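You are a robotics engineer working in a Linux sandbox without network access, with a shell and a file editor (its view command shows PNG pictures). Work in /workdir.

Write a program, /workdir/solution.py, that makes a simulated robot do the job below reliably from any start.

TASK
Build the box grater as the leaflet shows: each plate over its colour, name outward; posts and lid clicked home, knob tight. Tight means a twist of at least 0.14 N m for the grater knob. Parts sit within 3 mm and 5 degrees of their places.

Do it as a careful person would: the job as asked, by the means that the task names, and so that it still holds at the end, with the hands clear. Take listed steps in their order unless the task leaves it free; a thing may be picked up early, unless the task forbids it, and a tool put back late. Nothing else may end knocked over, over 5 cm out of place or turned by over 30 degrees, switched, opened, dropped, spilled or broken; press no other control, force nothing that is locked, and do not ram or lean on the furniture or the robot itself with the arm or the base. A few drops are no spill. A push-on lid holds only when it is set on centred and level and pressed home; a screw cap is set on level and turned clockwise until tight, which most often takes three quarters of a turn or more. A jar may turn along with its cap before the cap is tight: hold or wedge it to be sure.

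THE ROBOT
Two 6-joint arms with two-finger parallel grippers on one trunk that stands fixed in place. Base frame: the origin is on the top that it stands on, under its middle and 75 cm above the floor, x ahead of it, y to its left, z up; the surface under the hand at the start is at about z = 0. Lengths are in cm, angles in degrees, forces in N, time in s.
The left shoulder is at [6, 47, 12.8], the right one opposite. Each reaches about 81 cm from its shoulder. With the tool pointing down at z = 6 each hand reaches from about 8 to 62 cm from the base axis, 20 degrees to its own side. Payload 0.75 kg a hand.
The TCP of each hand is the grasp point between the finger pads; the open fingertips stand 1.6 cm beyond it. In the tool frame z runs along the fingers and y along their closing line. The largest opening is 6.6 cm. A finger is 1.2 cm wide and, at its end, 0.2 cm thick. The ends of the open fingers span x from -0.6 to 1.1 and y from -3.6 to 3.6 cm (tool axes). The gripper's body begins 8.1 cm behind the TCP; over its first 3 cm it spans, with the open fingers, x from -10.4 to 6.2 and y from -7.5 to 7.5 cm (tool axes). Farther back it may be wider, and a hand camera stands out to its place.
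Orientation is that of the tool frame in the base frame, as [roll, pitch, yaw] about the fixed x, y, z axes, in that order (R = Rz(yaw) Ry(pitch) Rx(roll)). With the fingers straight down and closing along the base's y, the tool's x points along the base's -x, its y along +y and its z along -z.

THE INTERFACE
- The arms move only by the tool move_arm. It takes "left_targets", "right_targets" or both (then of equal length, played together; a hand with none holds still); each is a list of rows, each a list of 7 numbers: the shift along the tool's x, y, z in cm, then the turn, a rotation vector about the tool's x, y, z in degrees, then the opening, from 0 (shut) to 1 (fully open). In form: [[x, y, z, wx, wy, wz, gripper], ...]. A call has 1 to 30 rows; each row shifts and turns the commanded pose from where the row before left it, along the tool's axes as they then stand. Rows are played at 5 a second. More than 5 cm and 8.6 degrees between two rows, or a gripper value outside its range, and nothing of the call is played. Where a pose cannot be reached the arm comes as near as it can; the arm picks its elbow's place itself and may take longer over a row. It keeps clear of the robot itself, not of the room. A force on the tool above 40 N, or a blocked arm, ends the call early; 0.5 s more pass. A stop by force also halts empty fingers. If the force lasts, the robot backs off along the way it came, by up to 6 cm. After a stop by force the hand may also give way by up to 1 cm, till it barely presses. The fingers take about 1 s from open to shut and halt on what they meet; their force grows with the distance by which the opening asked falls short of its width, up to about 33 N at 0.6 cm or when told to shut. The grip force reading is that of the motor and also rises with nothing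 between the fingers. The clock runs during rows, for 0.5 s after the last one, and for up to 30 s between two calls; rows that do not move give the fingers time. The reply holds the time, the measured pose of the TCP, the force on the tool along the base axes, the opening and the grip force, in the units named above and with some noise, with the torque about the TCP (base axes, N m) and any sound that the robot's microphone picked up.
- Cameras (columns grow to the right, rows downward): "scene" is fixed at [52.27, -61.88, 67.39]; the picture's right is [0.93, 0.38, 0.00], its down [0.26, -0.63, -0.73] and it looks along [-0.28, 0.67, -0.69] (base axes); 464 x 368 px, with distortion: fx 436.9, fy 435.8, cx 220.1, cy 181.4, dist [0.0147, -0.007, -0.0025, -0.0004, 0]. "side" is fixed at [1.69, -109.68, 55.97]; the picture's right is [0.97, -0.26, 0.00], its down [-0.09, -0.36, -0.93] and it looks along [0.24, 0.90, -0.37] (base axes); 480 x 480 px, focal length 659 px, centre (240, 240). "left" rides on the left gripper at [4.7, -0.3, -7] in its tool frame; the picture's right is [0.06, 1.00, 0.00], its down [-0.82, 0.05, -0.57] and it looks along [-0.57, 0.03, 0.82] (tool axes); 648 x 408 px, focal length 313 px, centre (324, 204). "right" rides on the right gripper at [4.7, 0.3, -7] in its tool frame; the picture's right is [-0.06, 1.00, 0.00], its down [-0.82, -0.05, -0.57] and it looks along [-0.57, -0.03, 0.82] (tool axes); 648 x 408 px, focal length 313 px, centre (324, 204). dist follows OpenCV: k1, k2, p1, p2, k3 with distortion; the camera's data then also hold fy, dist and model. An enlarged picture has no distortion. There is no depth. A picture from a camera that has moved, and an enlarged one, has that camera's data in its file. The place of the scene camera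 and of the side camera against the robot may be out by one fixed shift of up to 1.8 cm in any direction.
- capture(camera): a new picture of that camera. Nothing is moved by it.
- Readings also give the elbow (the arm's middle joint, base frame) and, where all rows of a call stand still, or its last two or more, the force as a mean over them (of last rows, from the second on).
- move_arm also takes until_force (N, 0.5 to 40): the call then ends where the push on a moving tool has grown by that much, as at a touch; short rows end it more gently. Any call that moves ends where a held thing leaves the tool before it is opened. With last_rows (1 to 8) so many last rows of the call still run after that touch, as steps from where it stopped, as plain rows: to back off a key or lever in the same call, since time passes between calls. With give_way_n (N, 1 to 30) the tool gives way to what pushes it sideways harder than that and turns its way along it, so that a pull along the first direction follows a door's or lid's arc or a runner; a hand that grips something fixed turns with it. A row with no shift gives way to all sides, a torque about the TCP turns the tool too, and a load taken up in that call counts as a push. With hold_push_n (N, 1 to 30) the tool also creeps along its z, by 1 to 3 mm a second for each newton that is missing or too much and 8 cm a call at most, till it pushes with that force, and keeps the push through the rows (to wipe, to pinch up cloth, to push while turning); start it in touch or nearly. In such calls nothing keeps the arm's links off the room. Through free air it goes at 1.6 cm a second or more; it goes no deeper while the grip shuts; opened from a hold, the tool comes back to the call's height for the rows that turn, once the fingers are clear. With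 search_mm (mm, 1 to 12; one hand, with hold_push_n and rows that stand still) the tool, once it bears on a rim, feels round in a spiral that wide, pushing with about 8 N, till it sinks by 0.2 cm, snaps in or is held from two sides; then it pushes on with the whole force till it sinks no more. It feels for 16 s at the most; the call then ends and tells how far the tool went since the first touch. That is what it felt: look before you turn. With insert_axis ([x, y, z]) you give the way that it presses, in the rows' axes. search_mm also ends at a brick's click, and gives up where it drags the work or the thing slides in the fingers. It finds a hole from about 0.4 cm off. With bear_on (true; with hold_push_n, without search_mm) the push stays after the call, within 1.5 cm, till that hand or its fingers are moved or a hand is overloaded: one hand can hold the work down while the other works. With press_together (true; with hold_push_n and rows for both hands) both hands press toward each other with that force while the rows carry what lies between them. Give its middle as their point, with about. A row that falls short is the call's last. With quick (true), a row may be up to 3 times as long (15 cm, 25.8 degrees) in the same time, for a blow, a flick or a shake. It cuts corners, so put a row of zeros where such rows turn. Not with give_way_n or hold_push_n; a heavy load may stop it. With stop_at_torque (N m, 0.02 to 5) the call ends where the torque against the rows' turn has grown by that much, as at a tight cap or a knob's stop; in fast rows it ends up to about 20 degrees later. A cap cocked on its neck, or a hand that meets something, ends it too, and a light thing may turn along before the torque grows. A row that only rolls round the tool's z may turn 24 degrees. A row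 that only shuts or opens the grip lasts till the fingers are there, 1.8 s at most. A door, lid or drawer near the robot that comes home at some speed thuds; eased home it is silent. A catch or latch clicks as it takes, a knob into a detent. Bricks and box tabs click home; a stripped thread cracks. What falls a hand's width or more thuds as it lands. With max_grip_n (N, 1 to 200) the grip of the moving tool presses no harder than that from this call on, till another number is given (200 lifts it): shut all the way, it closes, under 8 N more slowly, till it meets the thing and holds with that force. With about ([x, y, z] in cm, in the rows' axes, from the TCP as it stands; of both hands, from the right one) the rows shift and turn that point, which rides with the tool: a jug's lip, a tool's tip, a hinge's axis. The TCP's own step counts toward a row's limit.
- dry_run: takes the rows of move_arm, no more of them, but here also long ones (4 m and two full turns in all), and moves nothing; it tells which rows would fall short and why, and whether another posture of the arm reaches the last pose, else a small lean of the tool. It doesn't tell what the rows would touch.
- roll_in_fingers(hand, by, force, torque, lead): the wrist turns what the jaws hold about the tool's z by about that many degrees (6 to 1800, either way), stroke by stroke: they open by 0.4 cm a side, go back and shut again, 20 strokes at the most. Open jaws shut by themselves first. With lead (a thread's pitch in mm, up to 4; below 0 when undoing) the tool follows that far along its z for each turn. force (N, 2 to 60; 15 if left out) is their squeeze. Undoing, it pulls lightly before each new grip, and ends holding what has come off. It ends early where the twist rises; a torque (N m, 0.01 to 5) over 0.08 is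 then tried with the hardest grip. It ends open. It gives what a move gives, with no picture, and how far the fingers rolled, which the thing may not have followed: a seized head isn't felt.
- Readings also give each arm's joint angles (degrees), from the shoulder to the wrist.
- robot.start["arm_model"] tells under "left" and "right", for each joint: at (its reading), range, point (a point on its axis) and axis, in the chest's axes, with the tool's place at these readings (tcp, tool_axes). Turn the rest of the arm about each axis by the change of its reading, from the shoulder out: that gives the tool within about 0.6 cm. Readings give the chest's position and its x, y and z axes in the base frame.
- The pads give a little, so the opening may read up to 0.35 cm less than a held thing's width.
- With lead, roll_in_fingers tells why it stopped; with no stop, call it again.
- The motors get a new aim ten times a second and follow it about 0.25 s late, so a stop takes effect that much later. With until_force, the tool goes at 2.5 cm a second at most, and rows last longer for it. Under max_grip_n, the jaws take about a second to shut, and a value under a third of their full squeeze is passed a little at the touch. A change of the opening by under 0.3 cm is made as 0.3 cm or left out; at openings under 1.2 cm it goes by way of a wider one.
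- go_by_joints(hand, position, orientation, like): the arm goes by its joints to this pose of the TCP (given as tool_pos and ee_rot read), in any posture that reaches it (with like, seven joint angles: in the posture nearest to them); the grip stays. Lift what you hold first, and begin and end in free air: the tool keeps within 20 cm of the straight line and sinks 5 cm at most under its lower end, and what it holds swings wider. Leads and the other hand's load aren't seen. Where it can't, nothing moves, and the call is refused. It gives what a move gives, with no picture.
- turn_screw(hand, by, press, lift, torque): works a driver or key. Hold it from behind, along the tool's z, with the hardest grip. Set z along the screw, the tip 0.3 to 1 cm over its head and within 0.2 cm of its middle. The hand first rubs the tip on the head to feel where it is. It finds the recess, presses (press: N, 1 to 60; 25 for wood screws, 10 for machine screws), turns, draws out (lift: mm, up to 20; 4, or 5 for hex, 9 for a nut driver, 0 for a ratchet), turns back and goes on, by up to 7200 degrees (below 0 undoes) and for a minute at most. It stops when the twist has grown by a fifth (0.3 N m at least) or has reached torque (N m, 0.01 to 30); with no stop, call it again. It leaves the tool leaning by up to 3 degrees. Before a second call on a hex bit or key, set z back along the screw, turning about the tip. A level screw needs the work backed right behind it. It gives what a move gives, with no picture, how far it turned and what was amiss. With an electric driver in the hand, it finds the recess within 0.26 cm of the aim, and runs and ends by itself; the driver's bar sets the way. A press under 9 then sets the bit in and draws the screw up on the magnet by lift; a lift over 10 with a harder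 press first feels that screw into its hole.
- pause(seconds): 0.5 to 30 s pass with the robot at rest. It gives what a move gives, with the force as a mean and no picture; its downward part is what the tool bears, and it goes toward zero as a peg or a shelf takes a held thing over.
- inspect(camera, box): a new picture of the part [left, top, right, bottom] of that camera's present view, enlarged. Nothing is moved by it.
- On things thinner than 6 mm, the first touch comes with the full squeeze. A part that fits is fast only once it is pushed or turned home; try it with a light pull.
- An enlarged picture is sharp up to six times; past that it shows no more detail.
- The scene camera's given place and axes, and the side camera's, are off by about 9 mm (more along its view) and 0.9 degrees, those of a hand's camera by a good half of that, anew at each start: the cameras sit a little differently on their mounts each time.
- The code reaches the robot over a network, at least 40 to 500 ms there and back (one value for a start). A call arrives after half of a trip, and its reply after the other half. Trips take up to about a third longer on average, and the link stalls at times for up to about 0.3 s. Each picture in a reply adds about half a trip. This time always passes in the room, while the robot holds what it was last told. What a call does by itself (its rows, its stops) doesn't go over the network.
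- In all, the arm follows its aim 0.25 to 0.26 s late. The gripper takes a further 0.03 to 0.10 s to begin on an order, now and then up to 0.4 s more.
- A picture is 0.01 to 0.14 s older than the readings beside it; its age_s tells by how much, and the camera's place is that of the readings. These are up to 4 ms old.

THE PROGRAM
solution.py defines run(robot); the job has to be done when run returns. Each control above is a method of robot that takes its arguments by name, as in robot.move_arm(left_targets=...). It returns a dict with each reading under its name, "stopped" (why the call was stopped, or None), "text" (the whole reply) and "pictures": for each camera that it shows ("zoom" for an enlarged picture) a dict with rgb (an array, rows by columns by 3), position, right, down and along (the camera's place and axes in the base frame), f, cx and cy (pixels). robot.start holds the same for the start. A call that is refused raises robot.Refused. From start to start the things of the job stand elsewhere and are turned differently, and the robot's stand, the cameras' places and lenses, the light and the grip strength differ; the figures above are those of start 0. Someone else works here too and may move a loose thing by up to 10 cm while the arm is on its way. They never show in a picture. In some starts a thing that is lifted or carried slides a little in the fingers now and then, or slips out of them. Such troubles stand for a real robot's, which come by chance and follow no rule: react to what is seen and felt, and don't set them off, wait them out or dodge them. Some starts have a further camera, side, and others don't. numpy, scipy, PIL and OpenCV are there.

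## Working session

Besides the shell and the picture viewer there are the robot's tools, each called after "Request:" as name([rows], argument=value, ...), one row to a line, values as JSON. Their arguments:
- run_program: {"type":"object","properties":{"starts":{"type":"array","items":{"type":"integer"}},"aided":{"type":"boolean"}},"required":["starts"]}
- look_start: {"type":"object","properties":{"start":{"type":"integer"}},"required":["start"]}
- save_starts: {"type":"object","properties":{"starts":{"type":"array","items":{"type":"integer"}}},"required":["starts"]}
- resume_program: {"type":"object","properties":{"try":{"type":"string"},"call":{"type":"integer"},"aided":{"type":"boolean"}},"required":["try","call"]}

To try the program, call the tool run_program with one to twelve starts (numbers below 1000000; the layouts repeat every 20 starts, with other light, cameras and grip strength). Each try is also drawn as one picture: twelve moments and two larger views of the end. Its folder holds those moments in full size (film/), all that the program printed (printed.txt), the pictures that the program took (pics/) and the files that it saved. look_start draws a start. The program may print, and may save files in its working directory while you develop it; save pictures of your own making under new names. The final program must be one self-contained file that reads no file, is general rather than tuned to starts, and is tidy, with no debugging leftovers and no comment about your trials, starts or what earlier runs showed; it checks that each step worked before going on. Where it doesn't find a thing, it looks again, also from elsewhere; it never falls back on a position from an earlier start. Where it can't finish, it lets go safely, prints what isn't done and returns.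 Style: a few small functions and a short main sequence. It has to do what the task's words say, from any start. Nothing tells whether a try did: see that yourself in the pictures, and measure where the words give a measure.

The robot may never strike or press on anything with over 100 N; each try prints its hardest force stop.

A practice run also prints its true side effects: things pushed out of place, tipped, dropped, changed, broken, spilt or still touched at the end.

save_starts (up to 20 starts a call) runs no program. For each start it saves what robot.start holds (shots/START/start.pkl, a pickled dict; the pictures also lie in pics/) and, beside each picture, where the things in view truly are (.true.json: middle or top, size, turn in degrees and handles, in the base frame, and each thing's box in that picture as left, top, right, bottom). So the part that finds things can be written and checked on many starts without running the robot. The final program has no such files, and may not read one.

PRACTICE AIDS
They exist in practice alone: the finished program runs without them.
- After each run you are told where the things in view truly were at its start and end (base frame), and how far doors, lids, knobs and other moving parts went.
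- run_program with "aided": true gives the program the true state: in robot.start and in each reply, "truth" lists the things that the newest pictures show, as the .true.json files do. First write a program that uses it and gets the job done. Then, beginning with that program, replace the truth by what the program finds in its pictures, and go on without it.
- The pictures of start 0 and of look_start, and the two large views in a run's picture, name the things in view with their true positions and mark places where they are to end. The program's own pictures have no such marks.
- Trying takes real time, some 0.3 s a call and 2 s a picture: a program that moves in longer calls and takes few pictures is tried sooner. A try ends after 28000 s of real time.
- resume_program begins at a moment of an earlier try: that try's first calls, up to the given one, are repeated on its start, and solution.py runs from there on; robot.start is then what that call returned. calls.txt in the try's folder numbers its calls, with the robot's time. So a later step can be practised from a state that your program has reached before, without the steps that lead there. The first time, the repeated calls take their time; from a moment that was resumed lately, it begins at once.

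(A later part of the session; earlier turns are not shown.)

Request:
run_program(starts=[0,2,3,4,6,13,17,19])

```text
start 0: the program ran to its end; ended at 948 s after 451 calls; force stops 0; side effects: none; picture: runs/041_start0/film.png
truly, at the start (base frame, cm): grater base middle [31.0, -12.0, 1.5], turned -90.0 degrees; coarse grating plate middle [37.2, -29.6, 7.3], turned -90.0 degrees; medium grating plate middle [25.2, -29.6, 7.3], turned -90.0 degrees; fine grating plate middle [43.2, -29.6, 7.3], turned -90.0 degrees; zest grating plate middle [31.2, -29.6, 7.3], turned -90.0 degrees; grooved post middle [43.6, 16.3, 8.8], turned -89.0 degrees; grooved post middle [43.7, 11.3, 8.8], turned -89.0 degrees; grooved post middle [43.8, 6.3, 8.8], turned -89.0 degrees; grooved post middle [43.9, 1.3, 8.8], turned -89.0 degrees; grater lid middle [31.6, 9.8, 3.0], turned -3.0 degrees; grater knob middle [35.6, 26.7, 1.9], turned 64.0 degrees; grater frame board middle [35.2, 8.6, 1.4], turned -89.0 degrees; grater plate board middle [34.5, -33.6, 1.4], turned -90.0 degrees; grater leaflet middle [61.0, -13.1, 13.3], turned -91.0 degrees
truly, at the end (base frame, cm): grater base middle [31.0, -12.0, 1.5], turned -100.0 degrees; coarse grating plate middle [26.6, -11.1, 9.5], turned -99.0 degrees; medium grating plate middle [30.3, -16.4, 9.5], turned -9.0 degrees; fine grating plate middle [35.4, -12.7, 9.5], turned 81.0 degrees; zest grating plate middle [31.8, -7.5, 9.5], turned 171.0 degrees; grooved post middle [25.8, -15.6, 9.4], turned -100.0 degrees; grooved post middle [34.6, -17.2, 9.4], turned -100.0 degrees; grooved post middle [27.3, -6.8, 9.4], turned -100.0 degrees; grooved post middle [36.2, -8.3, 9.4], turned -99.0 degrees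; grater lid middle [31.0, -12.0, 18.8], turned 80.0 degrees; grater knob middle [31.0, -12.0, 21.7], turned 98.0 degrees; grater plate board middle [34.5, -33.6, 1.4], turned -90.0 degrees; grater frame board middle [35.0, 8.9, 1.4], turned -88.0 degrees; grater leaflet middle [61.0, -13.1, 13.3], turned -91.0 degrees; checked towel middle [64.1, 35.4, 1.9], its own corners [[60.2, 45.6, 0.1], [54.8, 36.1, 0.1], [71.9, 30.1, 1.0], [72.2, 33.5, 0.1]], 22% lying open
[128 272s] TROUBLE install post Trouble('the post does not go in')
[145 307s] TROUBLE install post Trouble('the post does not go in')
[162 342s] TROUBLE install post Trouble('the post does not go in')
[177 370s] TROUBLE install post Trouble('the post does not go in')
The grater is built.
[451 948s] END real 1414 cpu 41

start 2: the program ran to its end; ended at 645 s after 328 calls; force stops 0; side effects: none; picture: runs/041_start2/film.png
truly, at the start (base frame, cm): grater base middle [26.0, -7.0, 1.5], turned -90.0 degrees; coarse grating plate middle [32.6, -26.5, 7.3], turned -87.0 degrees; medium grating plate middle [20.6, -27.2, 7.3], turned -87.0 degrees; fine grating plate middle [38.5, -26.2, 7.3], turned -87.0 degrees; zest grating plate middle [26.6, -26.8, 7.3], turned -87.0 degrees; grooved post middle [38.0, 22.1, 8.8], turned -90.0 degrees; grooved post middle [38.0, 17.1, 8.8], turned -90.0 degrees; grooved post middle [38.0, 12.1, 8.8], turned -90.0 degrees; grooved post middle [38.0, 7.1, 8.8], turned -90.0 degrees; grater lid middle [24.5, 10.6, 3.0], turned -90.0 degrees; grater knob middle [11.6, 32.8, 1.9], turned -150.0 degrees; grater frame board middle [29.5, 14.6, 1.4], turned -90.0 degrees; grater plate board middle [30.1, -30.6, 1.4], turned -87.0 degrees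; grater leaflet middle [56.5, -4.1, 13.3], turned -89.0 degrees; checked towel middle [59.1, 40.4, 1.9], its own corners [[55.2, 50.6, 0.1], [49.8, 41.1, 0.1], [66.9, 35.1, 1.0], [67.2, 38.5, 0.1]], 22% lying open
truly, at the end (base frame, cm): grater base middle [27.0, -7.8, 1.5], turned -89.0 degrees; coarse grating plate middle [22.4, -7.9, 9.5], turned -89.0 degrees; medium grating plate middle [27.0, -12.4, 9.5], turned 1.0 degrees; fine grating plate middle [31.4, -7.8, 9.5], turned 91.0 degrees; zest grating plate middle [26.9, -3.3, 9.5], turned -179.0 degrees; grooved post middle [22.5, -12.4, 9.4], turned -89.0 degrees; grooved post middle [31.5, -12.3, 9.4], turned -89.0 degrees; grooved post middle [22.4, -3.4, 9.4], turned -89.0 degrees; grooved post middle [31.4, -3.3, 9.4], turned -89.0 degrees; grater lid middle [27.0, -7.8, 18.8], turned 1.0 degrees; grater knob middle [11.6, 32.8, 1.9], turned -150.0 degrees; grater plate board middle [30.1, -30.6, 1.4], turned -87.0 degrees; grater frame board middle [29.5, 14.6, 1.4], turned -90.0 degrees; checked towel middle [59.1, 40.4, 1.9], its own corners [[55.2, 50.6, 0.1], [49.8, 41.1, 0.1], [66.9, 35.1, 1.0], [67.2, 38.5, 0.1]], 22% lying open; grater leaflet middle [56.5, -4.1, 13.3], turned -89.0 degrees
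[76 141s] TROUBLE install post Trouble('stopped in row 7 (left hand): the arm was blocked (upper arm on something outside); the commanded pose is now the measured one')
[319 632s] TROUBLE install knob Trouble('no hand can take the knob')
[321 636s] TROUBLE install knob Trouble('no hand can take the knob')
[323 638s] TROUBLE install knob Trouble('no hand can take the knob')
[325 640s] TROUBLE install knob Trouble('no hand can take the knob')
[327 642s] TROUBLE install knob Trouble('no hand can take the knob')
Stopped, as no hand can take the knob. Not done: knob
[328 645s] END real 816 cpu 39

start 3: the program ran to its end; ended at 881 s after 402 calls; force stops 0; side effects: none; picture: runs/041_start3/film.png
truly, at the start (base frame, cm): grater base middle [31.0, -7.0, 1.5], turned -90.0 degrees; coarse grating plate middle [39.7, -25.8, 7.3], turned -90.0 degrees; medium grating plate middle [27.7, -25.8, 7.3], turned -90.0 degrees; fine grating plate middle [45.7, -25.9, 7.3], turned -90.0 degrees; zest grating plate middle [33.7, -25.8, 7.3], turned -90.0 degrees; grooved post middle [43.0, 22.1, 8.8], turned -90.0 degrees; grooved post middle [43.0, 17.1, 8.8], turned -90.0 degrees; grooved post middle [43.0, 12.1, 8.8], turned -90.0 degrees; grooved post middle [43.0, 7.1, 8.8], turned -90.0 degrees; grater lid middle [29.5, 10.6, 3.0], turned -90.0 degrees; grater knob middle [42.9, 33.5, 1.9], turned 43.0 degrees; grater frame board middle [34.5, 14.6, 1.4], turned -90.0 degrees; grater plate board middle [36.9, -29.8, 1.4], turned -90.0 degrees; grater leaflet middle [61.6, -9.2, 13.3], turned -89.0 degrees
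truly, at the end (base frame, cm): grater base middle [30.4, -7.4, 1.5], turned -99.0 degrees; coarse grating plate middle [25.9, -6.7, 9.5], turned 82.0 degrees; medium grating plate middle [29.7, -11.8, 9.5], turned -8.0 degrees; fine grating plate middle [34.9, -8.1, 9.5], turned 82.0 degrees; zest grating plate middle [31.0, -3.0, 9.5], turned 172.0 degrees; grooved post middle [25.3, -11.2, 9.4], turned -98.0 degrees; grooved post middle [34.2, -12.5, 9.4], turned -99.0 degrees; grooved post middle [26.6, -2.3, 9.4], turned -97.0 degrees; grooved post middle [35.5, -3.6, 9.4], turned -98.0 degrees; grater lid middle [30.4, -7.4, 18.8], turned -8.0 degrees; grater knob middle [30.4, -7.4, 21.7], turned 14.0 degrees; grater plate board middle [36.9, -29.8, 1.4], turned -90.0 degrees; grater frame board middle [34.5, 14.6, 1.4], turned -90.0 degrees; grater leaflet middle [61.6, -9.2, 13.3], turned -89.0 degrees; checked towel middle [64.1, 40.4, 1.9], its own corners [[60.2, 50.6, 0.1], [54.9, 41.1, 0.1], [71.9, 35.1, 1.0], [72.2, 38.5, 0.1]], 22% lying open
[274 604s] TROUBLE install lid Trouble('stopped in row 6 (left hand): the held thing left the tool; the commanded pose is now the measured one')
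The grater is built.
[402 881s] END real 1297 cpu 41

start 4: the program ran to its end; ended at 599 s after 336 calls; force stops 0; side effects: none; picture: runs/041_start4/film.png
truly, at the start (base frame, cm): grater base middle [31.8, -5.8, 1.5], turned -88.0 degrees; coarse grating plate middle [37.9, -26.2, 7.3], turned -93.0 degrees; medium grating plate middle [25.9, -25.6, 7.3], turned -93.0 degrees; fine grating plate middle [43.9, -26.4, 7.3], turned -93.0 degrees; zest grating plate middle [31.9, -25.9, 7.3], turned -93.0 degrees; grooved post middle [42.7, 22.3, 8.8], turned -89.0 degrees; grooved post middle [42.7, 17.3, 8.8], turned -89.0 degrees; grooved post middle [42.8, 12.3, 8.8], turned -89.0 degrees; grooved post middle [42.8, 7.3, 8.8], turned -89.0 degrees; grater lid middle [29.3, 10.6, 3.0], turned -89.0 degrees; grater knob middle [40.4, 34.8, 1.9], turned 104.0 degrees; grater plate board middle [35.0, -30.0, 1.4], turned -93.0 degrees; grater frame board middle [34.3, 14.7, 1.4], turned -89.0 degrees; grater leaflet middle [61.7, -10.6, 13.3], turned -92.0 degrees
truly, at the end (base frame, cm): grater base middle [32.1, -6.1, 1.5], turned -82.0 degrees; coarse grating plate middle [37.9, -26.2, 7.3], turned -93.0 degrees; medium grating plate middle [32.8, -10.6, 9.5], turned 7.0 degrees; fine grating plate middle [36.5, -5.5, 9.5], turned 98.0 degrees; zest grating plate middle [31.6, -1.7, 9.5], turned -173.0 degrees; grooved post middle [28.2, -11.1, 9.4], turned -82.0 degrees; grooved post middle [37.2, -10.0, 9.4], turned -83.0 degrees; grooved post middle [27.1, -2.2, 9.4], turned -81.0 degrees; grooved post middle [36.0, -1.0, 9.4], turned -82.0 degrees; grater lid middle [29.3, 10.6, 3.0], turned -89.0 degrees; grater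 knob middle [40.4, 34.8, 1.9], turned 104.0 degrees; grater frame board middle [34.2, 14.7, 1.4], turned -89.0 degrees; grater leaflet middle [61.7, -10.6, 13.3], turned -92.0 degrees; checked towel middle [64.1, 40.4, 1.9], its own corners [[60.2, 50.6, 0.1], [54.8, 41.1, 0.1], [71.9, 35.1, 1.0], [72.2, 38.5, 0.1]], 22% lying open
[242 511s] TROUBLE install red plate Trouble('the red plate is not where it was')
[264 530s] TROUBLE install red plate Trouble('the red plate is not to be found')
[287 552s] TROUBLE install red plate Trouble('the red plate is not to be found')
[310 573s] TROUBLE install red plate Trouble('the red plate is not to be found')
[334 596s] TROUBLE install red plate Trouble('the red plate is not to be found')
Stopped, as the red plate is not to be found. Not done: lid, knob, red plate
[336 598s] END real 789 cpu 59

start 6: the program ran to its end; ended at 630 s after 318 calls; force stops 0; side effects: none; picture: runs/041_start6/film.png
truly, at the start (base frame, cm): grater base middle [33.4, -6.2, 1.5], turned -89.0 degrees; coarse grating plate middle [37.2, -24.6, 7.3], turned -90.0 degrees; medium grating plate middle [25.2, -24.6, 7.3], turned -90.0 degrees; fine grating plate middle [43.2, -24.6, 7.3], turned -90.0 degrees; zest grating plate middle [31.2, -24.6, 7.3], turned -90.0 degrees; grooved post middle [43.5, 22.5, 8.8], turned -90.0 degrees; grooved post middle [43.6, 17.5, 8.8], turned -90.0 degrees; grooved post middle [43.6, 12.5, 8.8], turned -90.0 degrees; grooved post middle [43.6, 7.5, 8.8], turned -90.0 degrees; grater lid middle [30.1, 10.9, 3.0], turned -90.0 degrees; grater knob middle [37.6, 26.3, 2.7], turned -7.0 degrees; grater plate board middle [34.5, -28.6, 1.4], turned -90.0 degrees; grater frame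 board middle [35.1, 14.9, 1.4], turned -90.0 degrees; grater leaflet middle [63.1, -3.8, 13.3], turned -90.0 degrees
truly, at the end (base frame, cm): grater base middle [32.4, -7.5, 1.5], turned -89.0 degrees; coarse grating plate middle [37.2, -24.6, 7.3], turned -90.0 degrees; medium grating plate middle [25.2, -24.6, 7.3], turned -90.0 degrees; fine grating plate middle [57.3, -33.3, 0.4], turned -25.0 degrees; zest grating plate middle [31.2, -24.6, 7.3], turned -90.0 degrees; grooved post middle [28.0, -12.1, 9.4], turned -89.0 degrees; grooved post middle [37.0, -11.9, 9.4], turned -89.0 degrees; grooved post middle [27.8, -3.1, 9.4], turned -88.0 degrees; grooved post middle [36.8, -2.9, 9.4], turned -88.0 degrees; grater lid middle [30.1, 10.9, 3.0], turned -90.0 degrees; grater knob middle [37.6, 26.3, 2.7], turned -7.0 degrees; grater frame board middle [35.0, 14.9, 1.4], turned -90.0 degrees; checked towel middle [64.1, 40.4, 1.9], its own corners [[60.2, 50.6, 0.1], [54.8, 41.1, 0.1], [71.9, 35.1, 1.0], [72.2, 38.5, 0.1]], 22% lying open
[197 452s] TROUBLE install blue plate Trouble('the blue plate is not where it was')
[230 515s] TROUBLE install blue plate Trouble('the blue plate is not to be found')
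[265 579s] TROUBLE install blue plate Trouble('the blue plate is not to be found')
[290 603s] TROUBLE install blue plate Trouble('the blue plate is not to be found')
[316 627s] TROUBLE install blue plate Trouble('the blue plate is not to be found')
Stopped, as the blue plate is not to be found. Not done: lid, knob, blue plate, yellow plate, red plate, orange plate
[318 630s] END real 821 cpu 66

start 13: the program ran to its end; ended at 220 s after 91 calls; force stops 0; side effects: none; picture: runs/041_start13/film.png
truly, at the start (base frame, cm): grater base middle [26.2, -0.8, 1.5], turned -91.0 degrees; coarse grating plate middle [33.6, -20.8, 7.3], turned -91.0 degrees; medium grating plate middle [21.6, -20.6, 7.3], turned -91.0 degrees; fine grating plate middle [39.6, -20.9, 7.3], turned -91.0 degrees; zest grating plate middle [27.6, -20.7, 7.3], turned -91.0 degrees; grooved post middle [38.0, 27.1, 8.8], turned -90.0 degrees; grooved post middle [38.0, 22.1, 8.8], turned -90.0 degrees; grooved post middle [38.0, 17.1, 8.8], turned -90.0 degrees; grooved post middle [38.0, 12.1, 8.8], turned -90.0 degrees; grater lid middle [24.5, 15.6, 3.0], turned -90.0 degrees; grater knob middle [30.6, 38.8, 1.9], turned 17.0 degrees; grater frame board middle [29.5, 19.6, 1.4], turned -90.0 degrees; grater plate board middle [30.8, -24.7, 1.4], turned -91.0 degrees; grater leaflet middle [55.8, 3.0, 13.3], turned -90.0 degrees
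truly, at the end (base frame, cm): grater base middle [26.2, -3.3, 1.5], turned -64.0 degrees; coarse grating plate middle [33.6, -20.8, 7.3], turned -91.0 degrees; medium grating plate middle [21.6, -20.6, 7.3], turned -91.0 degrees; fine grating plate middle [39.6, -20.9, 7.3], turned -91.0 degrees; zest grating plate middle [27.6, -20.7, 7.3], turned -91.0 degrees; grooved post middle [24.1, -9.3, 9.4], turned -154.0 degrees; grooved post middle [37.9, 22.2, 8.8], turned -90.0 degrees; grooved post middle [37.9, 17.2, 8.8], turned -90.0 degrees; grooved post middle [37.9, 12.2, 8.8], turned -90.0 degrees; grater lid middle [24.4, 15.6, 3.0], turned -90.0 degrees; grater knob middle [30.6, 38.8, 1.9], turned 17.0 degrees; grater plate board middle [30.8, -24.7, 1.4], turned -91.0 degrees; grater frame board middle [29.4, 19.6, 1.4], turned -90.0 degrees; checked towel middle [59.1, 45.4, 1.9], its own corners [[55.2, 55.6, 0.1], [49.8, 46.1, 0.1], [66.9, 40.1, 1.0], [67.2, 43.5, 0.1]], 22% lying open; grater leaflet middle [55.8, 3.0, 13.3], turned -90.0 degrees
[86 209s] TROUBLE install post Trouble('out of reach')
[87 210s] TROUBLE in recover Trouble('out of reach')
[88 211s] TROUBLE in recover Trouble('out of reach')
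[89 212s] TROUBLE in recover Trouble('out of reach')
[90 213s] TROUBLE in recover Trouble('out of reach')
Stopped, as out of reach. Not done: post, post, post, post, lid, knob, blue plate, yellow plate, red plate, orange plate
[91 220s] END real 275 cpu 29

start 17: the program ran to its end; ended at 327 s after 142 calls; force stops 0; side effects: none; picture: runs/041_start17/film.png
truly, at the start (base frame, cm): grater base middle [26.0, -2.0, 1.5], turned -90.0 degrees; coarse grating plate middle [34.3, -21.0, 7.3], turned -92.0 degrees; medium grating plate middle [22.3, -20.6, 7.3], turned -92.0 degrees; fine grating plate middle [40.3, -21.3, 7.3], turned -92.0 degrees; zest grating plate middle [28.3, -20.8, 7.3], turned -92.0 degrees; grooved post middle [38.0, 27.1, 8.8], turned -90.0 degrees; grooved post middle [38.0, 22.1, 8.8], turned -90.0 degrees; grooved post middle [38.0, 17.1, 8.8], turned -90.0 degrees; grooved post middle [38.0, 12.1, 8.8], turned -90.0 degrees; grater lid middle [25.7, 19.0, 3.0], turned -14.0 degrees; grater knob middle [19.3, 36.0, 1.9], turned 111.0 degrees; grater frame board middle [29.5, 19.6, 1.4], turned -90.0 degrees; grater plate board middle [31.4, -24.9, 1.4], turned -92.0 degrees; grater leaflet middle [56.9, -1.8, 13.3], turned -90.0 degrees; checked towel middle [59.1, 45.4, 1.9], its own corners [[55.2, 55.6, 0.1], [49.9, 46.1, 0.1], [66.9, 40.1, 1.0], [67.2, 43.5, 0.1]], 22% lying open
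truly, at the end (base frame, cm): grater base middle [26.0, -2.0, 1.5], turned -90.0 degrees; coarse grating plate middle [34.3, -21.0, 7.3], turned -92.0 degrees; medium grating plate middle [22.3, -20.6, 7.3], turned -92.0 degrees; fine grating plate middle [40.3, -21.3, 7.3], turned -92.0 degrees; zest grating plate middle [28.3, -20.8, 7.3], turned -92.0 degrees; grooved post middle [38.0, 27.1, 8.8], turned -90.0 degrees; grooved post middle [38.0, 22.1, 8.8], turned -90.0 degrees; grooved post middle [38.0, 17.1, 8.8], turned -90.0 degrees; grooved post middle [38.0, 12.1, 8.8], turned -90.0 degrees; grater lid middle [25.7, 19.0, 3.0], turned -14.0 degrees; grater knob middle [19.3, 36.0, 1.9], turned 111.0 degrees; grater plate board middle [31.4, -24.9, 1.4], turned -92.0 degrees; grater frame board middle [29.5, 19.6, 1.4], turned -90.0 degrees; checked towel middle [59.1, 45.4, 1.9], its own corners [[55.2, 55.6, 0.1], [49.9, 46.1, 0.1], [66.9, 40.1, 1.0], [67.2, 43.5, 0.1]], 22% lying open; grater leaflet middle [56.9, -1.8, 13.3], turned -90.0 degrees
[53 127s] TROUBLE survey  Trouble('the knob is not to be found')
[75 177s] TROUBLE survey  Trouble('the knob is not to be found')
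[97 227s] TROUBLE survey  Trouble('the knob is not to be found')
[119 275s] TROUBLE survey  Trouble('the knob is not to be found')
[141 324s] TROUBLE survey  Trouble('the knob is not to be found')
Stopped, as the knob is not to be found. Not done: post rack, lid, knob, blue plate, yellow plate, red plate, orange plate
[142 327s] END real 418 cpu 65

start 19: the program ran to its end; ended at 895 s after 438 calls; force stops 0; side effects: none; picture: runs/041_start19/film.png
truly, at the start (base frame, cm): grater base middle [31.0, -2.0, 1.5], turned -90.0 degrees; coarse grating plate middle [38.7, -20.4, 7.3], turned -92.0 degrees; medium grating plate middle [26.7, -19.9, 7.3], turned -92.0 degrees; fine grating plate middle [44.7, -20.6, 7.3], turned -92.0 degrees; zest grating plate middle [32.7, -20.1, 7.3], turned -92.0 degrees; grooved post middle [43.0, 27.1, 8.8], turned -90.0 degrees; grooved post middle [43.0, 22.1, 8.8], turned -90.0 degrees; grooved post middle [43.0, 17.1, 8.8], turned -90.0 degrees; grooved post middle [43.0, 12.1, 8.8], turned -90.0 degrees; grater lid middle [29.6, 20.7, 3.0], turned 113.0 degrees; grater knob middle [41.9, 39.2, 1.9], turned 23.0 degrees; grater plate board middle [35.8, -24.3, 1.4], turned -92.0 degrees; grater frame board middle [34.5, 19.6, 1.4], turned -90.0 degrees; grater leaflet middle [61.7, 5.0, 13.3], turned -92.0 degrees
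truly, at the end (base frame, cm): grater base middle [26.9, -4.0, 1.5], turned -116.0 degrees; coarse grating plate middle [22.8, -2.0, 9.5], turned -116.0 degrees; medium grating plate middle [24.9, -8.1, 9.5], turned -26.0 degrees; fine grating plate middle [30.9, -5.9, 9.5], turned 64.0 degrees; zest grating plate middle [28.9, 0.1, 9.5], turned 154.0 degrees; grooved post middle [20.8, -6.1, 9.4], turned -116.0 degrees; grooved post middle [29.0, -10.0, 9.4], turned -116.0 degrees; grooved post middle [24.8, 2.0, 9.4], turned -115.0 degrees; grooved post middle [32.9, -1.9, 9.4], turned -116.0 degrees; grater lid middle [26.9, -4.0, 18.8], turned 154.0 degrees; grater knob middle [26.9, -4.0, 21.7], turned 177.0 degrees; grater plate board middle [35.7, -24.9, 1.4], turned -90.0 degrees; grater frame board middle [34.5, 19.6, 1.4], turned -90.0 degrees; grater leaflet middle [61.7, 5.0, 13.3], turned -92.0 degrees
[286 587s] TROUBLE install red plate Trouble('the red plate does not go in')
The grater is built.
[438 895s] END real 1328 cpu 40
```

```bash
cd /workdir; ls; ls runs | tail -20; wc -l src/*.py; cat src/a_geometry.py src/b_parts.py
```

```text
dev
pics
runs
shots
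solution.py
src
start0
033_start1
034_start1
035_start1
036_start1
037_start1
038_start1
039_start2
039_start9
040_start0
040_start2
040_start3
040_start9
041_start0
041_start13
041_start17
041_start19
041_start2
041_start3
041_start4
041_start6
  130 src/a_geometry.py
  135 src/b_parts.py
  160 src/c_vision.py
  287 src/d_arms.py
  124 src/e_find.py
  382 src/f_job.py
 1218 total
"""Builds the box grater in the leaflet's order: posts, plates, lid, knob.

The hand cameras find each part by matching a model of its edges. One hand carries the part
while the other looks at it over its place; it is then eased in, pressed home and checked.
Lengths are in cm, angles in degrees, forces in N; poses are 4 x 4 matrices.
"""
from collections import namedtuple
from contextlib import suppress
from itertools import product

import cv2
import numpy as np
from numpy.linalg import inv, norm
from scipy.optimize import least_squares
from scipy.spatial import ConvexHull
from scipy.spatial.transform import Rotation


class Trouble(Exception):
    """A step did not go as meant."""


# ---------------------------------------------------------------- geometry

ZERO = np.zeros(3)
DOWN = np.array([0, 0, -1.0])


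def rot(turn):
    return cv2.Rodrigues(np.radians(np.asarray(turn, float)))[0]


def pose(shift=ZERO, turn=ZERO):
    T = np.eye(4)
    T[:3, :3], T[:3, 3] = rot(turn), shift
    return T


def unpose(T):
    """The shift and the rotation vector of a pose, as six numbers."""
    return np.concatenate([T[:3, 3], np.degrees(cv2.Rodrigues(T[:3, :3])[0][:, 0])])


def spin(angle, shift=ZERO):
    return pose(shift, [0, 0, angle])


def lift(T, height):
    return pose([0, 0, height]) @ T


def back(T, distance):
    return T @ pose([0, 0, -distance])


def flat(T):
    """The pose set level on the table."""
    return spin(np.degrees(np.arctan2(T[1, 0] - T[0, 1], T[0, 0] + T[1, 1])), [*T[:2, 3], 0])


def hand(point, azimuth, tilt):
    """A tool pose at a point: fingers down, the hand leaning by tilt toward its camera's azimuth."""
    return spin(azimuth, point) @ pose(turn=[0, tilt, 0]) @ np.diag([1, -1, -1, 1])


def apply(T, points):
    return np.asarray(points, float) @ T[:3, :3].T + T[:3, 3]


def lattice(xs, ys, zs):
    return np.array(list(product(xs, ys, zs)), float)


def between(A, B, n):
    step = unpose(inv(A) @ B)
    return [A @ pose(step[:3] * f, step[3:] * f) for f in np.arange(1, n + 1) / n]


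def doubt(spread, at=np.eye(4)):
    """The covariance of a small motion with these spreads along and about the axes of a frame."""
    R = at[:3, :3]
    A = np.block([[R, np.radians(np.cross(at[:3, 3], R.T).T)], [0 * R, R]])
    return A @ np.diag(np.square(spread)) @ A.T


# A solid is convex: an array of planes, all of them negative inside it.

def block(hx, hy, z0, z1, x=0, y=0):
    return np.array([[1, 0, 0, -x - hx], [-1, 0, 0, x - hx], [0, 1, 0, -y - hy],
                     [0, -1, 0, y - hy], [0, 0, 1, -z1], [0, 0, -1, z0]], float)


def drum(radius, z0, z1):
    sides = [[np.cos(a), np.sin(a), 0, -.96 * radius] for a in np.arange(12) * np.pi / 6]
    return np.array(sides + [[0, 0, 1, -z1], [0, 0, -1, z0]])


def hull(points):
    return np.unique(ConvexHull(points).equations.round(6), axis=0)


def placed(solids, T):
    return [planes @ inv(T) for planes in solids]


def hidden(points, eye, solids, grow=-.01):
    """Which points a solid hides from the eye."""
    out = np.zeros(len(points), bool)
    for planes in solids:
        slope = (eye - points) @ planes[:, :3].T + 1e-9
        cut = (grow - points @ planes[:, :3].T - planes[:, 3]) / slope
        out |= np.where(slope < 0, cut, 0).max(1).clip(0) < np.where(slope > 0, cut, 1).min(1).clip(None, 1)
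    return out


def room(balls, solids):
    """The least distance of balls (x, y, z, radius) from solids."""
    planes, starts = np.concatenate(solids), np.cumsum([0] + [len(s) for s in solids[:-1]])
    return (np.maximum.reduceat(balls[:, :3] @ planes[:, :3].T + planes[:, 3], starts, 1) - balls[:, 3:]).min()


def apart(a, b):
    """The least distance between two sets of balls."""
    return (norm(a[:, None, :3] - b[:, :3], axis=2) - a[:, None, 3] - b[:, 3]).min()


def moved(balls, T):
    return np.column_stack([apply(T, balls[:, :3]), balls[:, 3]])


# ---------------------------------------------------------------- the parts

def loop(points):
    return list(zip(points, np.roll(points, -1, 0)))


def rect(hx, hy, z, x=0, y=0):
    return loop([(x - hx, y - hy, z), (x + hx, y - hy, z), (x + hx, y + hy, z), (x - hx, y + hy, z)])


def ring(radius, z, n=16):
    return loop([apply(spin(360 * k / n), [1.013 * radius, 0, z]) for k in range(n)])


def uprights(edges, z):
    return [(a, (a[0], a[1], z)) for a, _ in edges]


def fourfold(edges):
    return [apply(spin(90 * k), edge) for k in range(4) for edge in edges]


class Shape:
    """Edges to look for, solids that hide them, round stretches on the z axis, and solids to keep clear of."""

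    def __init__(self, edges, solids, bulk, drums=(), piece=2.0):
        cuts = [np.linspace(a, b, int(np.ceil(norm(b - a) / piece)) + 1) for a, b in np.array(edges, float)]
        self.edges = np.array([pair for cut in cuts for pair in zip(cut, cut[1:])])
        self.solids, self.bulk, self.drums = solids + [drum(*d) for d in drums], bulk, drums

    def outline(self, eye):
        """The edges, with the flanks that the round stretches show to the eye."""
        far, azimuth = np.hypot(*eye[:2]), np.degrees(np.arctan2(eye[1], eye[0]))
        flanks = [apply(spin(azimuth + side * np.degrees(np.arccos(r / far))), [(r, 0, z), (r, 0, (z0 + z1) / 2)])
                  for r, z0, z1 in self.drums if r < far for side in (-1, 1) for z in (z0, z1)]
        return np.array([*self.edges, *flanks])

    def plus(self, other, T):
        """This shape with another one standing on it."""
        drums = [*self.drums, *[(r, z0 + T[2, 3], z1 + T[2, 3]) for r, z0, z1 in other.drums]]
        return Shape([*self.edges, *apply(T, other.edges)], self.solids + placed(other.solids, T),
                     self.bulk + placed(other.bulk, T), drums)


RIB = [(.9, -.3, 16), (.5, -.3, 16), (.5, .3, 16), (.9, .3, 16), (.9, .9, 16), (.3, .9, 16)]
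BASE = Shape(rect(6.6, 6.6, 2.95) + rect(3.02, 3.02, 2.95)
             + fourfold(rect(.94, .94, 2.95, 4.5, 4.5) + [rect(.65, 2.8, 3.02, 5.96)[k] for k in (0, 2, 3)]
                        + [((6.6, y, 2.9), (6.6, y, .4)) for y in (-2.8, 2.8, 6.58)]),
             [block(6.58, 6.58, 0, 2.95)], [block(6.6, 6.6, 0, 3)])
POST = Shape(fourfold([((.88, .88, 0), (.88, .88, 16)), ((.88, -.88, .04), (.88, .88, .04)), *zip(RIB, RIB[1:])]
                      + [((.9, y, 1.6), (.9, y, 16)) for y in (-.3, .3)]),
             [block(.5, .5, 0, 16), block(.87, .87, .05, 1.6)]
             + [block(.28, .28, 0, 16, x, y) for x, y in product((-.59, .59), repeat=2)],
             [block(.9, .9, 0, 16)], piece=1.6)
PLATE = Shape(rect(.57, 3.22, 12.97) + uprights(rect(.57, 3.22, 12.97), 10.85) + rect(.58, 3.22, 10.83)[1::2]
              + rect(.18, 3.93, .02) + uprights(rect(.18, 3.93, .02), 12.9)
              + rect(.18, .33, 12.95, 0, -3.6) + rect(.18, .33, 12.95, 0, 3.6),
              [block(.56, 3.2, 10.85, 12.95), block(.17, 3.92, .03, 12.9)], [block(.6, 3.95, 0, 13)], piece=1.6)
LID = Shape(rect(5.77, 5.77, 1.28) + rect(5.79, 5.79, .02) + uprights(rect(5.78, 5.78, 1.28), 0)
            + ring(1.3, 1.32) + ring(1.3, 2.97) + ring(1.17, 3.1) + ring(.34, 4.3, 8),
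            [block(5.75, 5.75, .03, 1.26)], [block(5.8, 5.8, 0, 1.3), block(1.3, 1.3, 1.3, 4.3)],
            [(1.3, 1.3, 2.95), (.4, 3.1, 4.25)])
KNOB = Shape(ring(.55, 0, 8) + ring(1.3, .02) + ring(1.3, 1.25) + ring(2.35, 1.9) + ring(2.35, 3.35) + ring(1.85, 3.8),
             [drum(1.85, 2, 3.78)], [block(2.4, 2.4, 0, 3.8)], [(1.3, .03, 1.25), (2.35, 1.93, 3.33)])
POST_SLOTS = [pose([0, y, .8]) for y in (7.5, 2.5, -2.5, -7.5)]
POST_RACK = Shape(rect(2, 10, 2.8), [block(1.95, 9.95, 0, 2.75)], [])
for slot in POST_SLOTS:
    POST_RACK = POST_RACK.plus(POST, slot)

SIDES = ['blue', 'yellow', 'red', 'orange']     # the base's colours, anticlockwise from its x axis
Grasp = namedtuple('Grasp', 'T width')


class Part:
    """A thing to find and handle. T is its pose, or None while that is unknown; held, its pose in the hand.

    marks: points on it with their colour; rests: ways in which it may stand; turns: its symmetries;
    grasps: holds that can put it in place; spares: holds that can only pass it on; body: points that fill it.
    """

    def __init__(self, name, shape, marks, rests, turns=(0,), grasps=(), spares=(), body=(ZERO,), girth=1.4):
        self.name, self.shape, self.marks, self.rests = name, shape, marks, rests
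        self.turns, self.grasps, self.spares = [spin(a) for a in turns], list(grasps), list(spares)
        self.balls = np.column_stack([body, np.full(len(body), girth)])
        self.middle, self.T, self.last, self.held = np.mean(body, 0), None, None, None


def grasps(height, width, azimuths, tilts):
    return [Grasp(hand([0, 0, height], a, t), width) for t in tilts for a in azimuths]


def turned(T, azimuths):
    return [spin(a) @ T for a in azimuths]


def new_base():
    marks = [(apply(spin(90 * k), lattice([5.6, 6.3], [-2, 0, 2], [3])), colour) for k, colour in enumerate(SIDES)]
    marks.append((np.concatenate([apply(spin(90 * k), lattice([4.2], [-3.3, -2, 0, 2], [3])) for k in range(4)]), 'dark'))
    walls = [Grasp(spin(90 * k) @ hand([4.8, 0, 3], a, 0), 3.6) for k in range(4) for a in (90, 270)]
    return Part('base', BASE, marks, turned(pose(), range(0, 360, 6)), grasps=walls,
                body=lattice([-6, 6], [-6, 6], [0, 3]))


def new_post_rack():
    return Part('post rack', POST_RACK, [(lattice([-1.5, 1.5], [-9, -5, 0, 5, 9], [2.8]), 'grey')],
                turned(pose(), range(-30, 31, 3)), body=lattice([0], [-8, 8], [2, 16]))


def new_post(T):
    post = Part('post', POST, [], turned(pose([0, 0, .8]), range(0, 90, 10)), range(0, 360, 90),
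                grasps(5.5, 1.8, range(0, 360, 90), (55, 50, 60)), body=lattice([0], [0], range(1, 16, 2)))
    post.T = T
    return post


def new_plate(colour):
    marks = [(np.vstack([lattice([0], [-2, 0, 2], [12.8]), lattice([0], [-3.5, 3.5], [5, 7, 9, 11])]), colour)]
    return Part(colour + ' plate', PLATE, marks, turned(pose([0, 0, .8]), range(150, 211, 5)),
                grasps=grasps(12, 1.2, (270, 90), (10, 15, 20, 25, 30, 0)),
                body=lattice([0], [-2.8, 0, 2.8], [1, 3.7, 6.5, 9.2, 12]))


def new_lid():
    spots = [-4.8, -1.6, 1.6, 4.8]
    return Part('lid', LID, [(lattice(spots, spots, [1.3]), 'dark')], turned(pose([0, 0, .6]), range(0, 90, 4)),
                range(0, 360, 90), grasps(3.05, 2.6, range(0, 360, 15), (45, 35, 25)), body=lattice(spots, spots, [.7]))


def new_knob():
    return Part('knob', KNOB, [(lattice([-1.3, 0, 1.3], [-1.3, 0, 1.3], [2.6]), 'green')],
                [pose([0, 0, .4]), pose([0, 0, 4.2], [180, 0, 0])], range(0, 360, 20),
                grasps(3, 4.7, range(0, 360, 30), (45, 30, 0)), grasps(-.3, 2.6, range(0, 360, 30), (180,)),
                body=lattice([0], [0], [1.5, 2.3]), girth=2.4)
```

```bash
cd /workdir; cat src/c_vision.py
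```

```text
# ---------------------------------------------------------------- vision

HUES = {'blue': (216, -6, 20, .45), 'yellow': (47, 10, 10, .55), 'red': (358, 3, 13, .45),
        'orange': (23, 11, 10, .62), 'green': (105, 0, 28, .45)}    # hue, its shift in glare, its width, least saturation
Fit = namedtuple('Fit', 'T cov share count')


class View:
    """A picture with its camera's pose C and the solids of the hands that may be in it."""

    def __init__(self, picture, C, screens):
        self.rgb, self.f, self.C, self.screens = picture['rgb'], picture['f'], C, screens
        self.centre = np.array([picture['cx'], picture['cy']]) - .5
        self.size = np.array(self.rgb.shape[1::-1])
        self.even = np.sqrt(self.rgb.astype(np.float32) + 4)
        soft = cv2.GaussianBlur(self.rgb.astype(np.float32) / 255, (0, 0), 1)
        self.hsv = np.moveaxis(cv2.cvtColor(soft, cv2.COLOR_RGB2HSV), -1, 0)

    def pixel(self, points):
        x = (points - self.C[:3, 3]) @ self.C[:3, :3]
        return x[..., :2] / np.maximum(x[..., 2:], .5) * self.f + self.centre

    def inside(self, u):
        return ((u > 2) & (u < self.size - 3)).all(-1)

    def read(self, layer, u, *depth):
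        column, row = np.moveaxis(np.rint(u).clip(0, self.size - 1).astype(int), -1, 0)
        return layer[(row, column, *depth)] * self.inside(u)

    def colour(self, name):
        """For each pixel, from 0 to 1, how well it has that colour."""
        H, S, V = self.hsv
        if name == 'dark':
            return np.clip(1.8 - 3 * V, 0, 1)
        if name == 'grey':
            return np.clip(2 - 5 * S, 0, 1) * np.clip(6 * V - .3, 0, 1)
        (hue, shift, width, least), glare = HUES[name], np.clip(10 * V - 9, 0, 1)
        return (np.exp(-(((H - hue - shift * glare + 180) % 360 - 180) / width) ** 4)
                * np.clip((S + .15 * glare - least) * 8 + .5, 0, 1) * np.clip(6.4 * V - .5, 0, 1))

    def lines(self):
        """For six directions, how much better than its surroundings each pixel lies on such an edge."""
        dy, dx = np.gradient(cv2.GaussianBlur(self.even, (0, 0), 1), axis=(0, 1))
        across = np.stack([norm(dy * np.cos(a) - dx * np.sin(a), axis=2) for a in np.arange(6) * np.pi / 6], -1)
        edge = np.maximum(across - np.roll(across, 3, 2), 0).astype(np.float32) ** 2
        near = cv2.GaussianBlur(cv2.dilate(edge / (edge + .06), np.ones((3, 3))), (0, 0), 1.2)
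        return near - .6 * cv2.GaussianBlur(near, (0, 0), 12)

    def unscreened(self):
        u = lattice(range(4, self.size[0], 8), range(4, self.size[1], 8), [0])[:, :2]
        rays = apply(self.C, 60 * np.column_stack([(u - self.centre) / self.f, np.ones(len(u))]))
        free = ~hidden(rays, self.C[:3, 3], self.screens).reshape(-1, len(range(4, self.size[1], 8))).T
        return cv2.resize(free.astype(np.float32), tuple(self.size.tolist()))


def visible(shape, view, T, others=()):
    """The shape's pieces of edge that the view shows."""
    eye = apply(inv(T), view.C[:3, 3])
    edges = shape.outline(eye)
    u = view.pixel(apply(T, edges))
    edges = edges[view.inside(u).all(1) & (norm(u[:, 1] - u[:, 0], axis=1) > 3)]
    for f in (.15, .85):
        points = edges[:, 0] * f + edges[:, 1] * (1 - f)
        edges = edges[~hidden(points, eye, shape.solids) & ~hidden(apply(T, points), view.C[:3, 3], [*others, *view.screens])]
    return edges


def trace(shape, view, T, cov, others, keep=6):
    """For each visible piece of edge: how a motion shifts it, and offsets, strengths and noise of edges near it."""
    edges = visible(shape, view, T, others)
    if not len(edges):
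        return np.zeros((0, 6)), np.zeros((0, keep)), np.zeros((0, keep)), np.zeros(0)
    middle = edges.mean(1)
    ray = middle - apply(inv(T), view.C[:3, 3])
    normal = np.cross(edges[:, 1] - edges[:, 0], ray)
    normal /= norm(normal, axis=1, keepdims=True)
    J, pixel = np.column_stack([normal, np.radians(np.cross(middle, normal))]), norm(ray, axis=1) / view.f
    reach = 3 * np.sqrt((J @ cov * J).sum(1)) + .08 + 2 * pixel
    step = max(.7 * pixel.mean(), reach.max() / 60)
    offsets = np.arange(-reach.max() - 4 * step, reach.max() + 4 * step, step)
    along = np.linspace(edges[:, 0], edges[:, 1], 11, axis=1)[:, 1:-1]
    u = view.pixel(apply(T, along[:, :, None] + offsets[:, None] * normal[:, None, None])).astype(np.float32)
    blur = max(.8, .8 * step / pixel.mean(), .015 / pixel.mean())
    strip = cv2.remap(cv2.GaussianBlur(view.even, (0, 0), blur), u.reshape(-1, len(offsets), 2), None,
                      cv2.INTER_LINEAR, borderMode=cv2.BORDER_REPLICATE).reshape(len(edges), 9, -1, 3).mean(1)
    slope = norm(strip[:, 2:] - strip[:, :-2], axis=2) * blur * pixel.mean() / step
    a, b, c, offsets = slope[:, :-2], slope[:, 1:-1], slope[:, 2:], offsets[2:-2]
    strength = b ** 2 / (b ** 2 + .09) * np.sqrt(b / (b + .6)) * ((b > a) & (b >= c) & (abs(offsets) < reach[:, None]))
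    peak = offsets + step * np.clip(.5 * (a - c) / np.minimum(a - 2 * b + c, -1e-6), -1, 1)
    best = np.argsort(-strength, 1)[:, :keep]
    return J, np.take_along_axis(peak, best, 1), np.take_along_axis(strength, best, 1), np.maximum(.03, .7 * pixel)


def fit(shape, views, T, cov, others=(), scales=(1, .25, .06, 0)):
    """The pose near T at which the shape's edges lie on those of the views, and the share of them that do."""
    rng, x, weight = np.random.default_rng(0), np.zeros(6), inv(cov)
    for scale in scales:
        here, search = T @ pose(x[:3], x[3:]), cov * scale ** 2
        J, peak, strength, noise = map(np.concatenate, zip(*[trace(shape, v, here, search, others) for v in views]))
        if len(J) < 8:
            return Fit(T, cov, 0, len(J))
        spread = np.sqrt((J @ search * J).sum(1))

        def agree(moves, width):
            return strength * np.exp(-.5 * ((peak - (moves @ J.T)[..., None]) / width[:, None]) ** 2)

        def score(moves, width):
            return agree(moves, width).max(2).sum(1) - .25 * ((moves + x) @ weight * (moves + x)).sum(1)

        moves = np.vstack([np.zeros(6), rng.multivariate_normal(np.zeros(6), 1.3 * search, int(4000 * scale))])
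        moves = moves[np.r_[0, np.argsort(-score(moves, np.hypot(noise, .15 * spread)))[:60]]]
        for blur in (.2, .15, .1, .07, .05, .03, .02, .01, 0, 0):
            width = np.hypot(noise, blur * spread)
            pull = agree(moves, 1.5 * width) ** 2
            pull /= (pull.sum(2, keepdims=True) + .02) * 2 * width[:, None] ** 2
            covs = inv((pull.sum(2)[:, None] * J.T) @ J + weight)
            moves = np.einsum('mjk,mk->mj', covs, (pull * peak).sum(2) @ J - weight @ x)
        best = score(moves, np.hypot(1.5 * noise, .05 * spread)).argmax()
        x = unpose(pose(x[:3], x[3:]) @ pose(moves[best, :3], moves[best, 3:]))
    share = (agree(moves[best], 1.5 * noise).max(1) > .2).mean()
    return Fit(T @ pose(x[:3], x[3:]), covs[best], share, len(J))


def tint(part, view, T):
    """How well the picture has the part's colours where the pose puts them."""
    return np.mean([view.read(view.colour(name), view.pixel(apply(T, points))).mean() for points, name in part.marks] or .5)


def name_forward(view, T):
    """A plate's pose, turned so that its x axis leaves the face with the pale name label."""
    side = np.sign(apply(inv(T), view.C[:3, 3])[0])
    label, beside = (np.median(view.read(view.hsv[1], view.pixel(apply(T, lattice([.6 * side], ys, [11.5, 11.9, 12.3])))))
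                     for ys in (np.arange(-1.5, 1.6, .2), [-2.9, -2.7, 2.7, 2.9]))
    return T if (label < .75 * beside) == (side > 0) else T @ spin(180)


def guesses(part, view, spot, reach, count):
    """The likeliest resting poses of the part around a spot, by its colours and edges."""
    shifts = lattice(*[np.arange(-reach, reach + .1, .5)] * 2, [0]) + [*spot[:2], 0]
    free, scores = view.unscreened(), []
    lines = view.lines() * free[..., None]
    layers = [cv2.GaussianBlur(view.colour(name), (0, 0), 1.5) * free for _, name in part.marks]
    for rest in part.rests:
        eye = apply(inv(rest), view.C[:3, 3] - shifts.mean(0))
        edges = part.shape.outline(eye)
        edges = edges[~hidden(edges.mean(1), eye, part.shape.solids)]
        edges = edges[np.linspace(0, len(edges) - 1, 60).astype(int)]
        a, b = (view.pixel(apply(rest, edges[:, k]) + shifts[:, None]) for k in (0, 1))
        direction = np.rint(np.arctan2(*(b - a).T[::-1]).T * 6 / np.pi).astype(int) % 6
        colours = [view.read(layer, view.pixel(apply(rest, points) + shifts[:, None])).mean(1)
                   for layer, (points, _) in zip(layers, part.marks)]
        scores.append(2 * view.read(lines, (a + b) / 2, direction).mean(1) + np.mean(colours or [0], 0))
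    scores, probes, found = np.array(scores), np.vstack([ZERO, 2 * part.middle]), []
    for k, n in zip(*np.unravel_index(np.argsort(-scores, None)[:3000], scores.shape)):
        T = pose(shifts[n]) @ part.rests[k]
        if len(found) < count and all(norm(apply(T, probes) - apply(other, probes)) > 2 for other in found):
            found.append(T)
    return found
```

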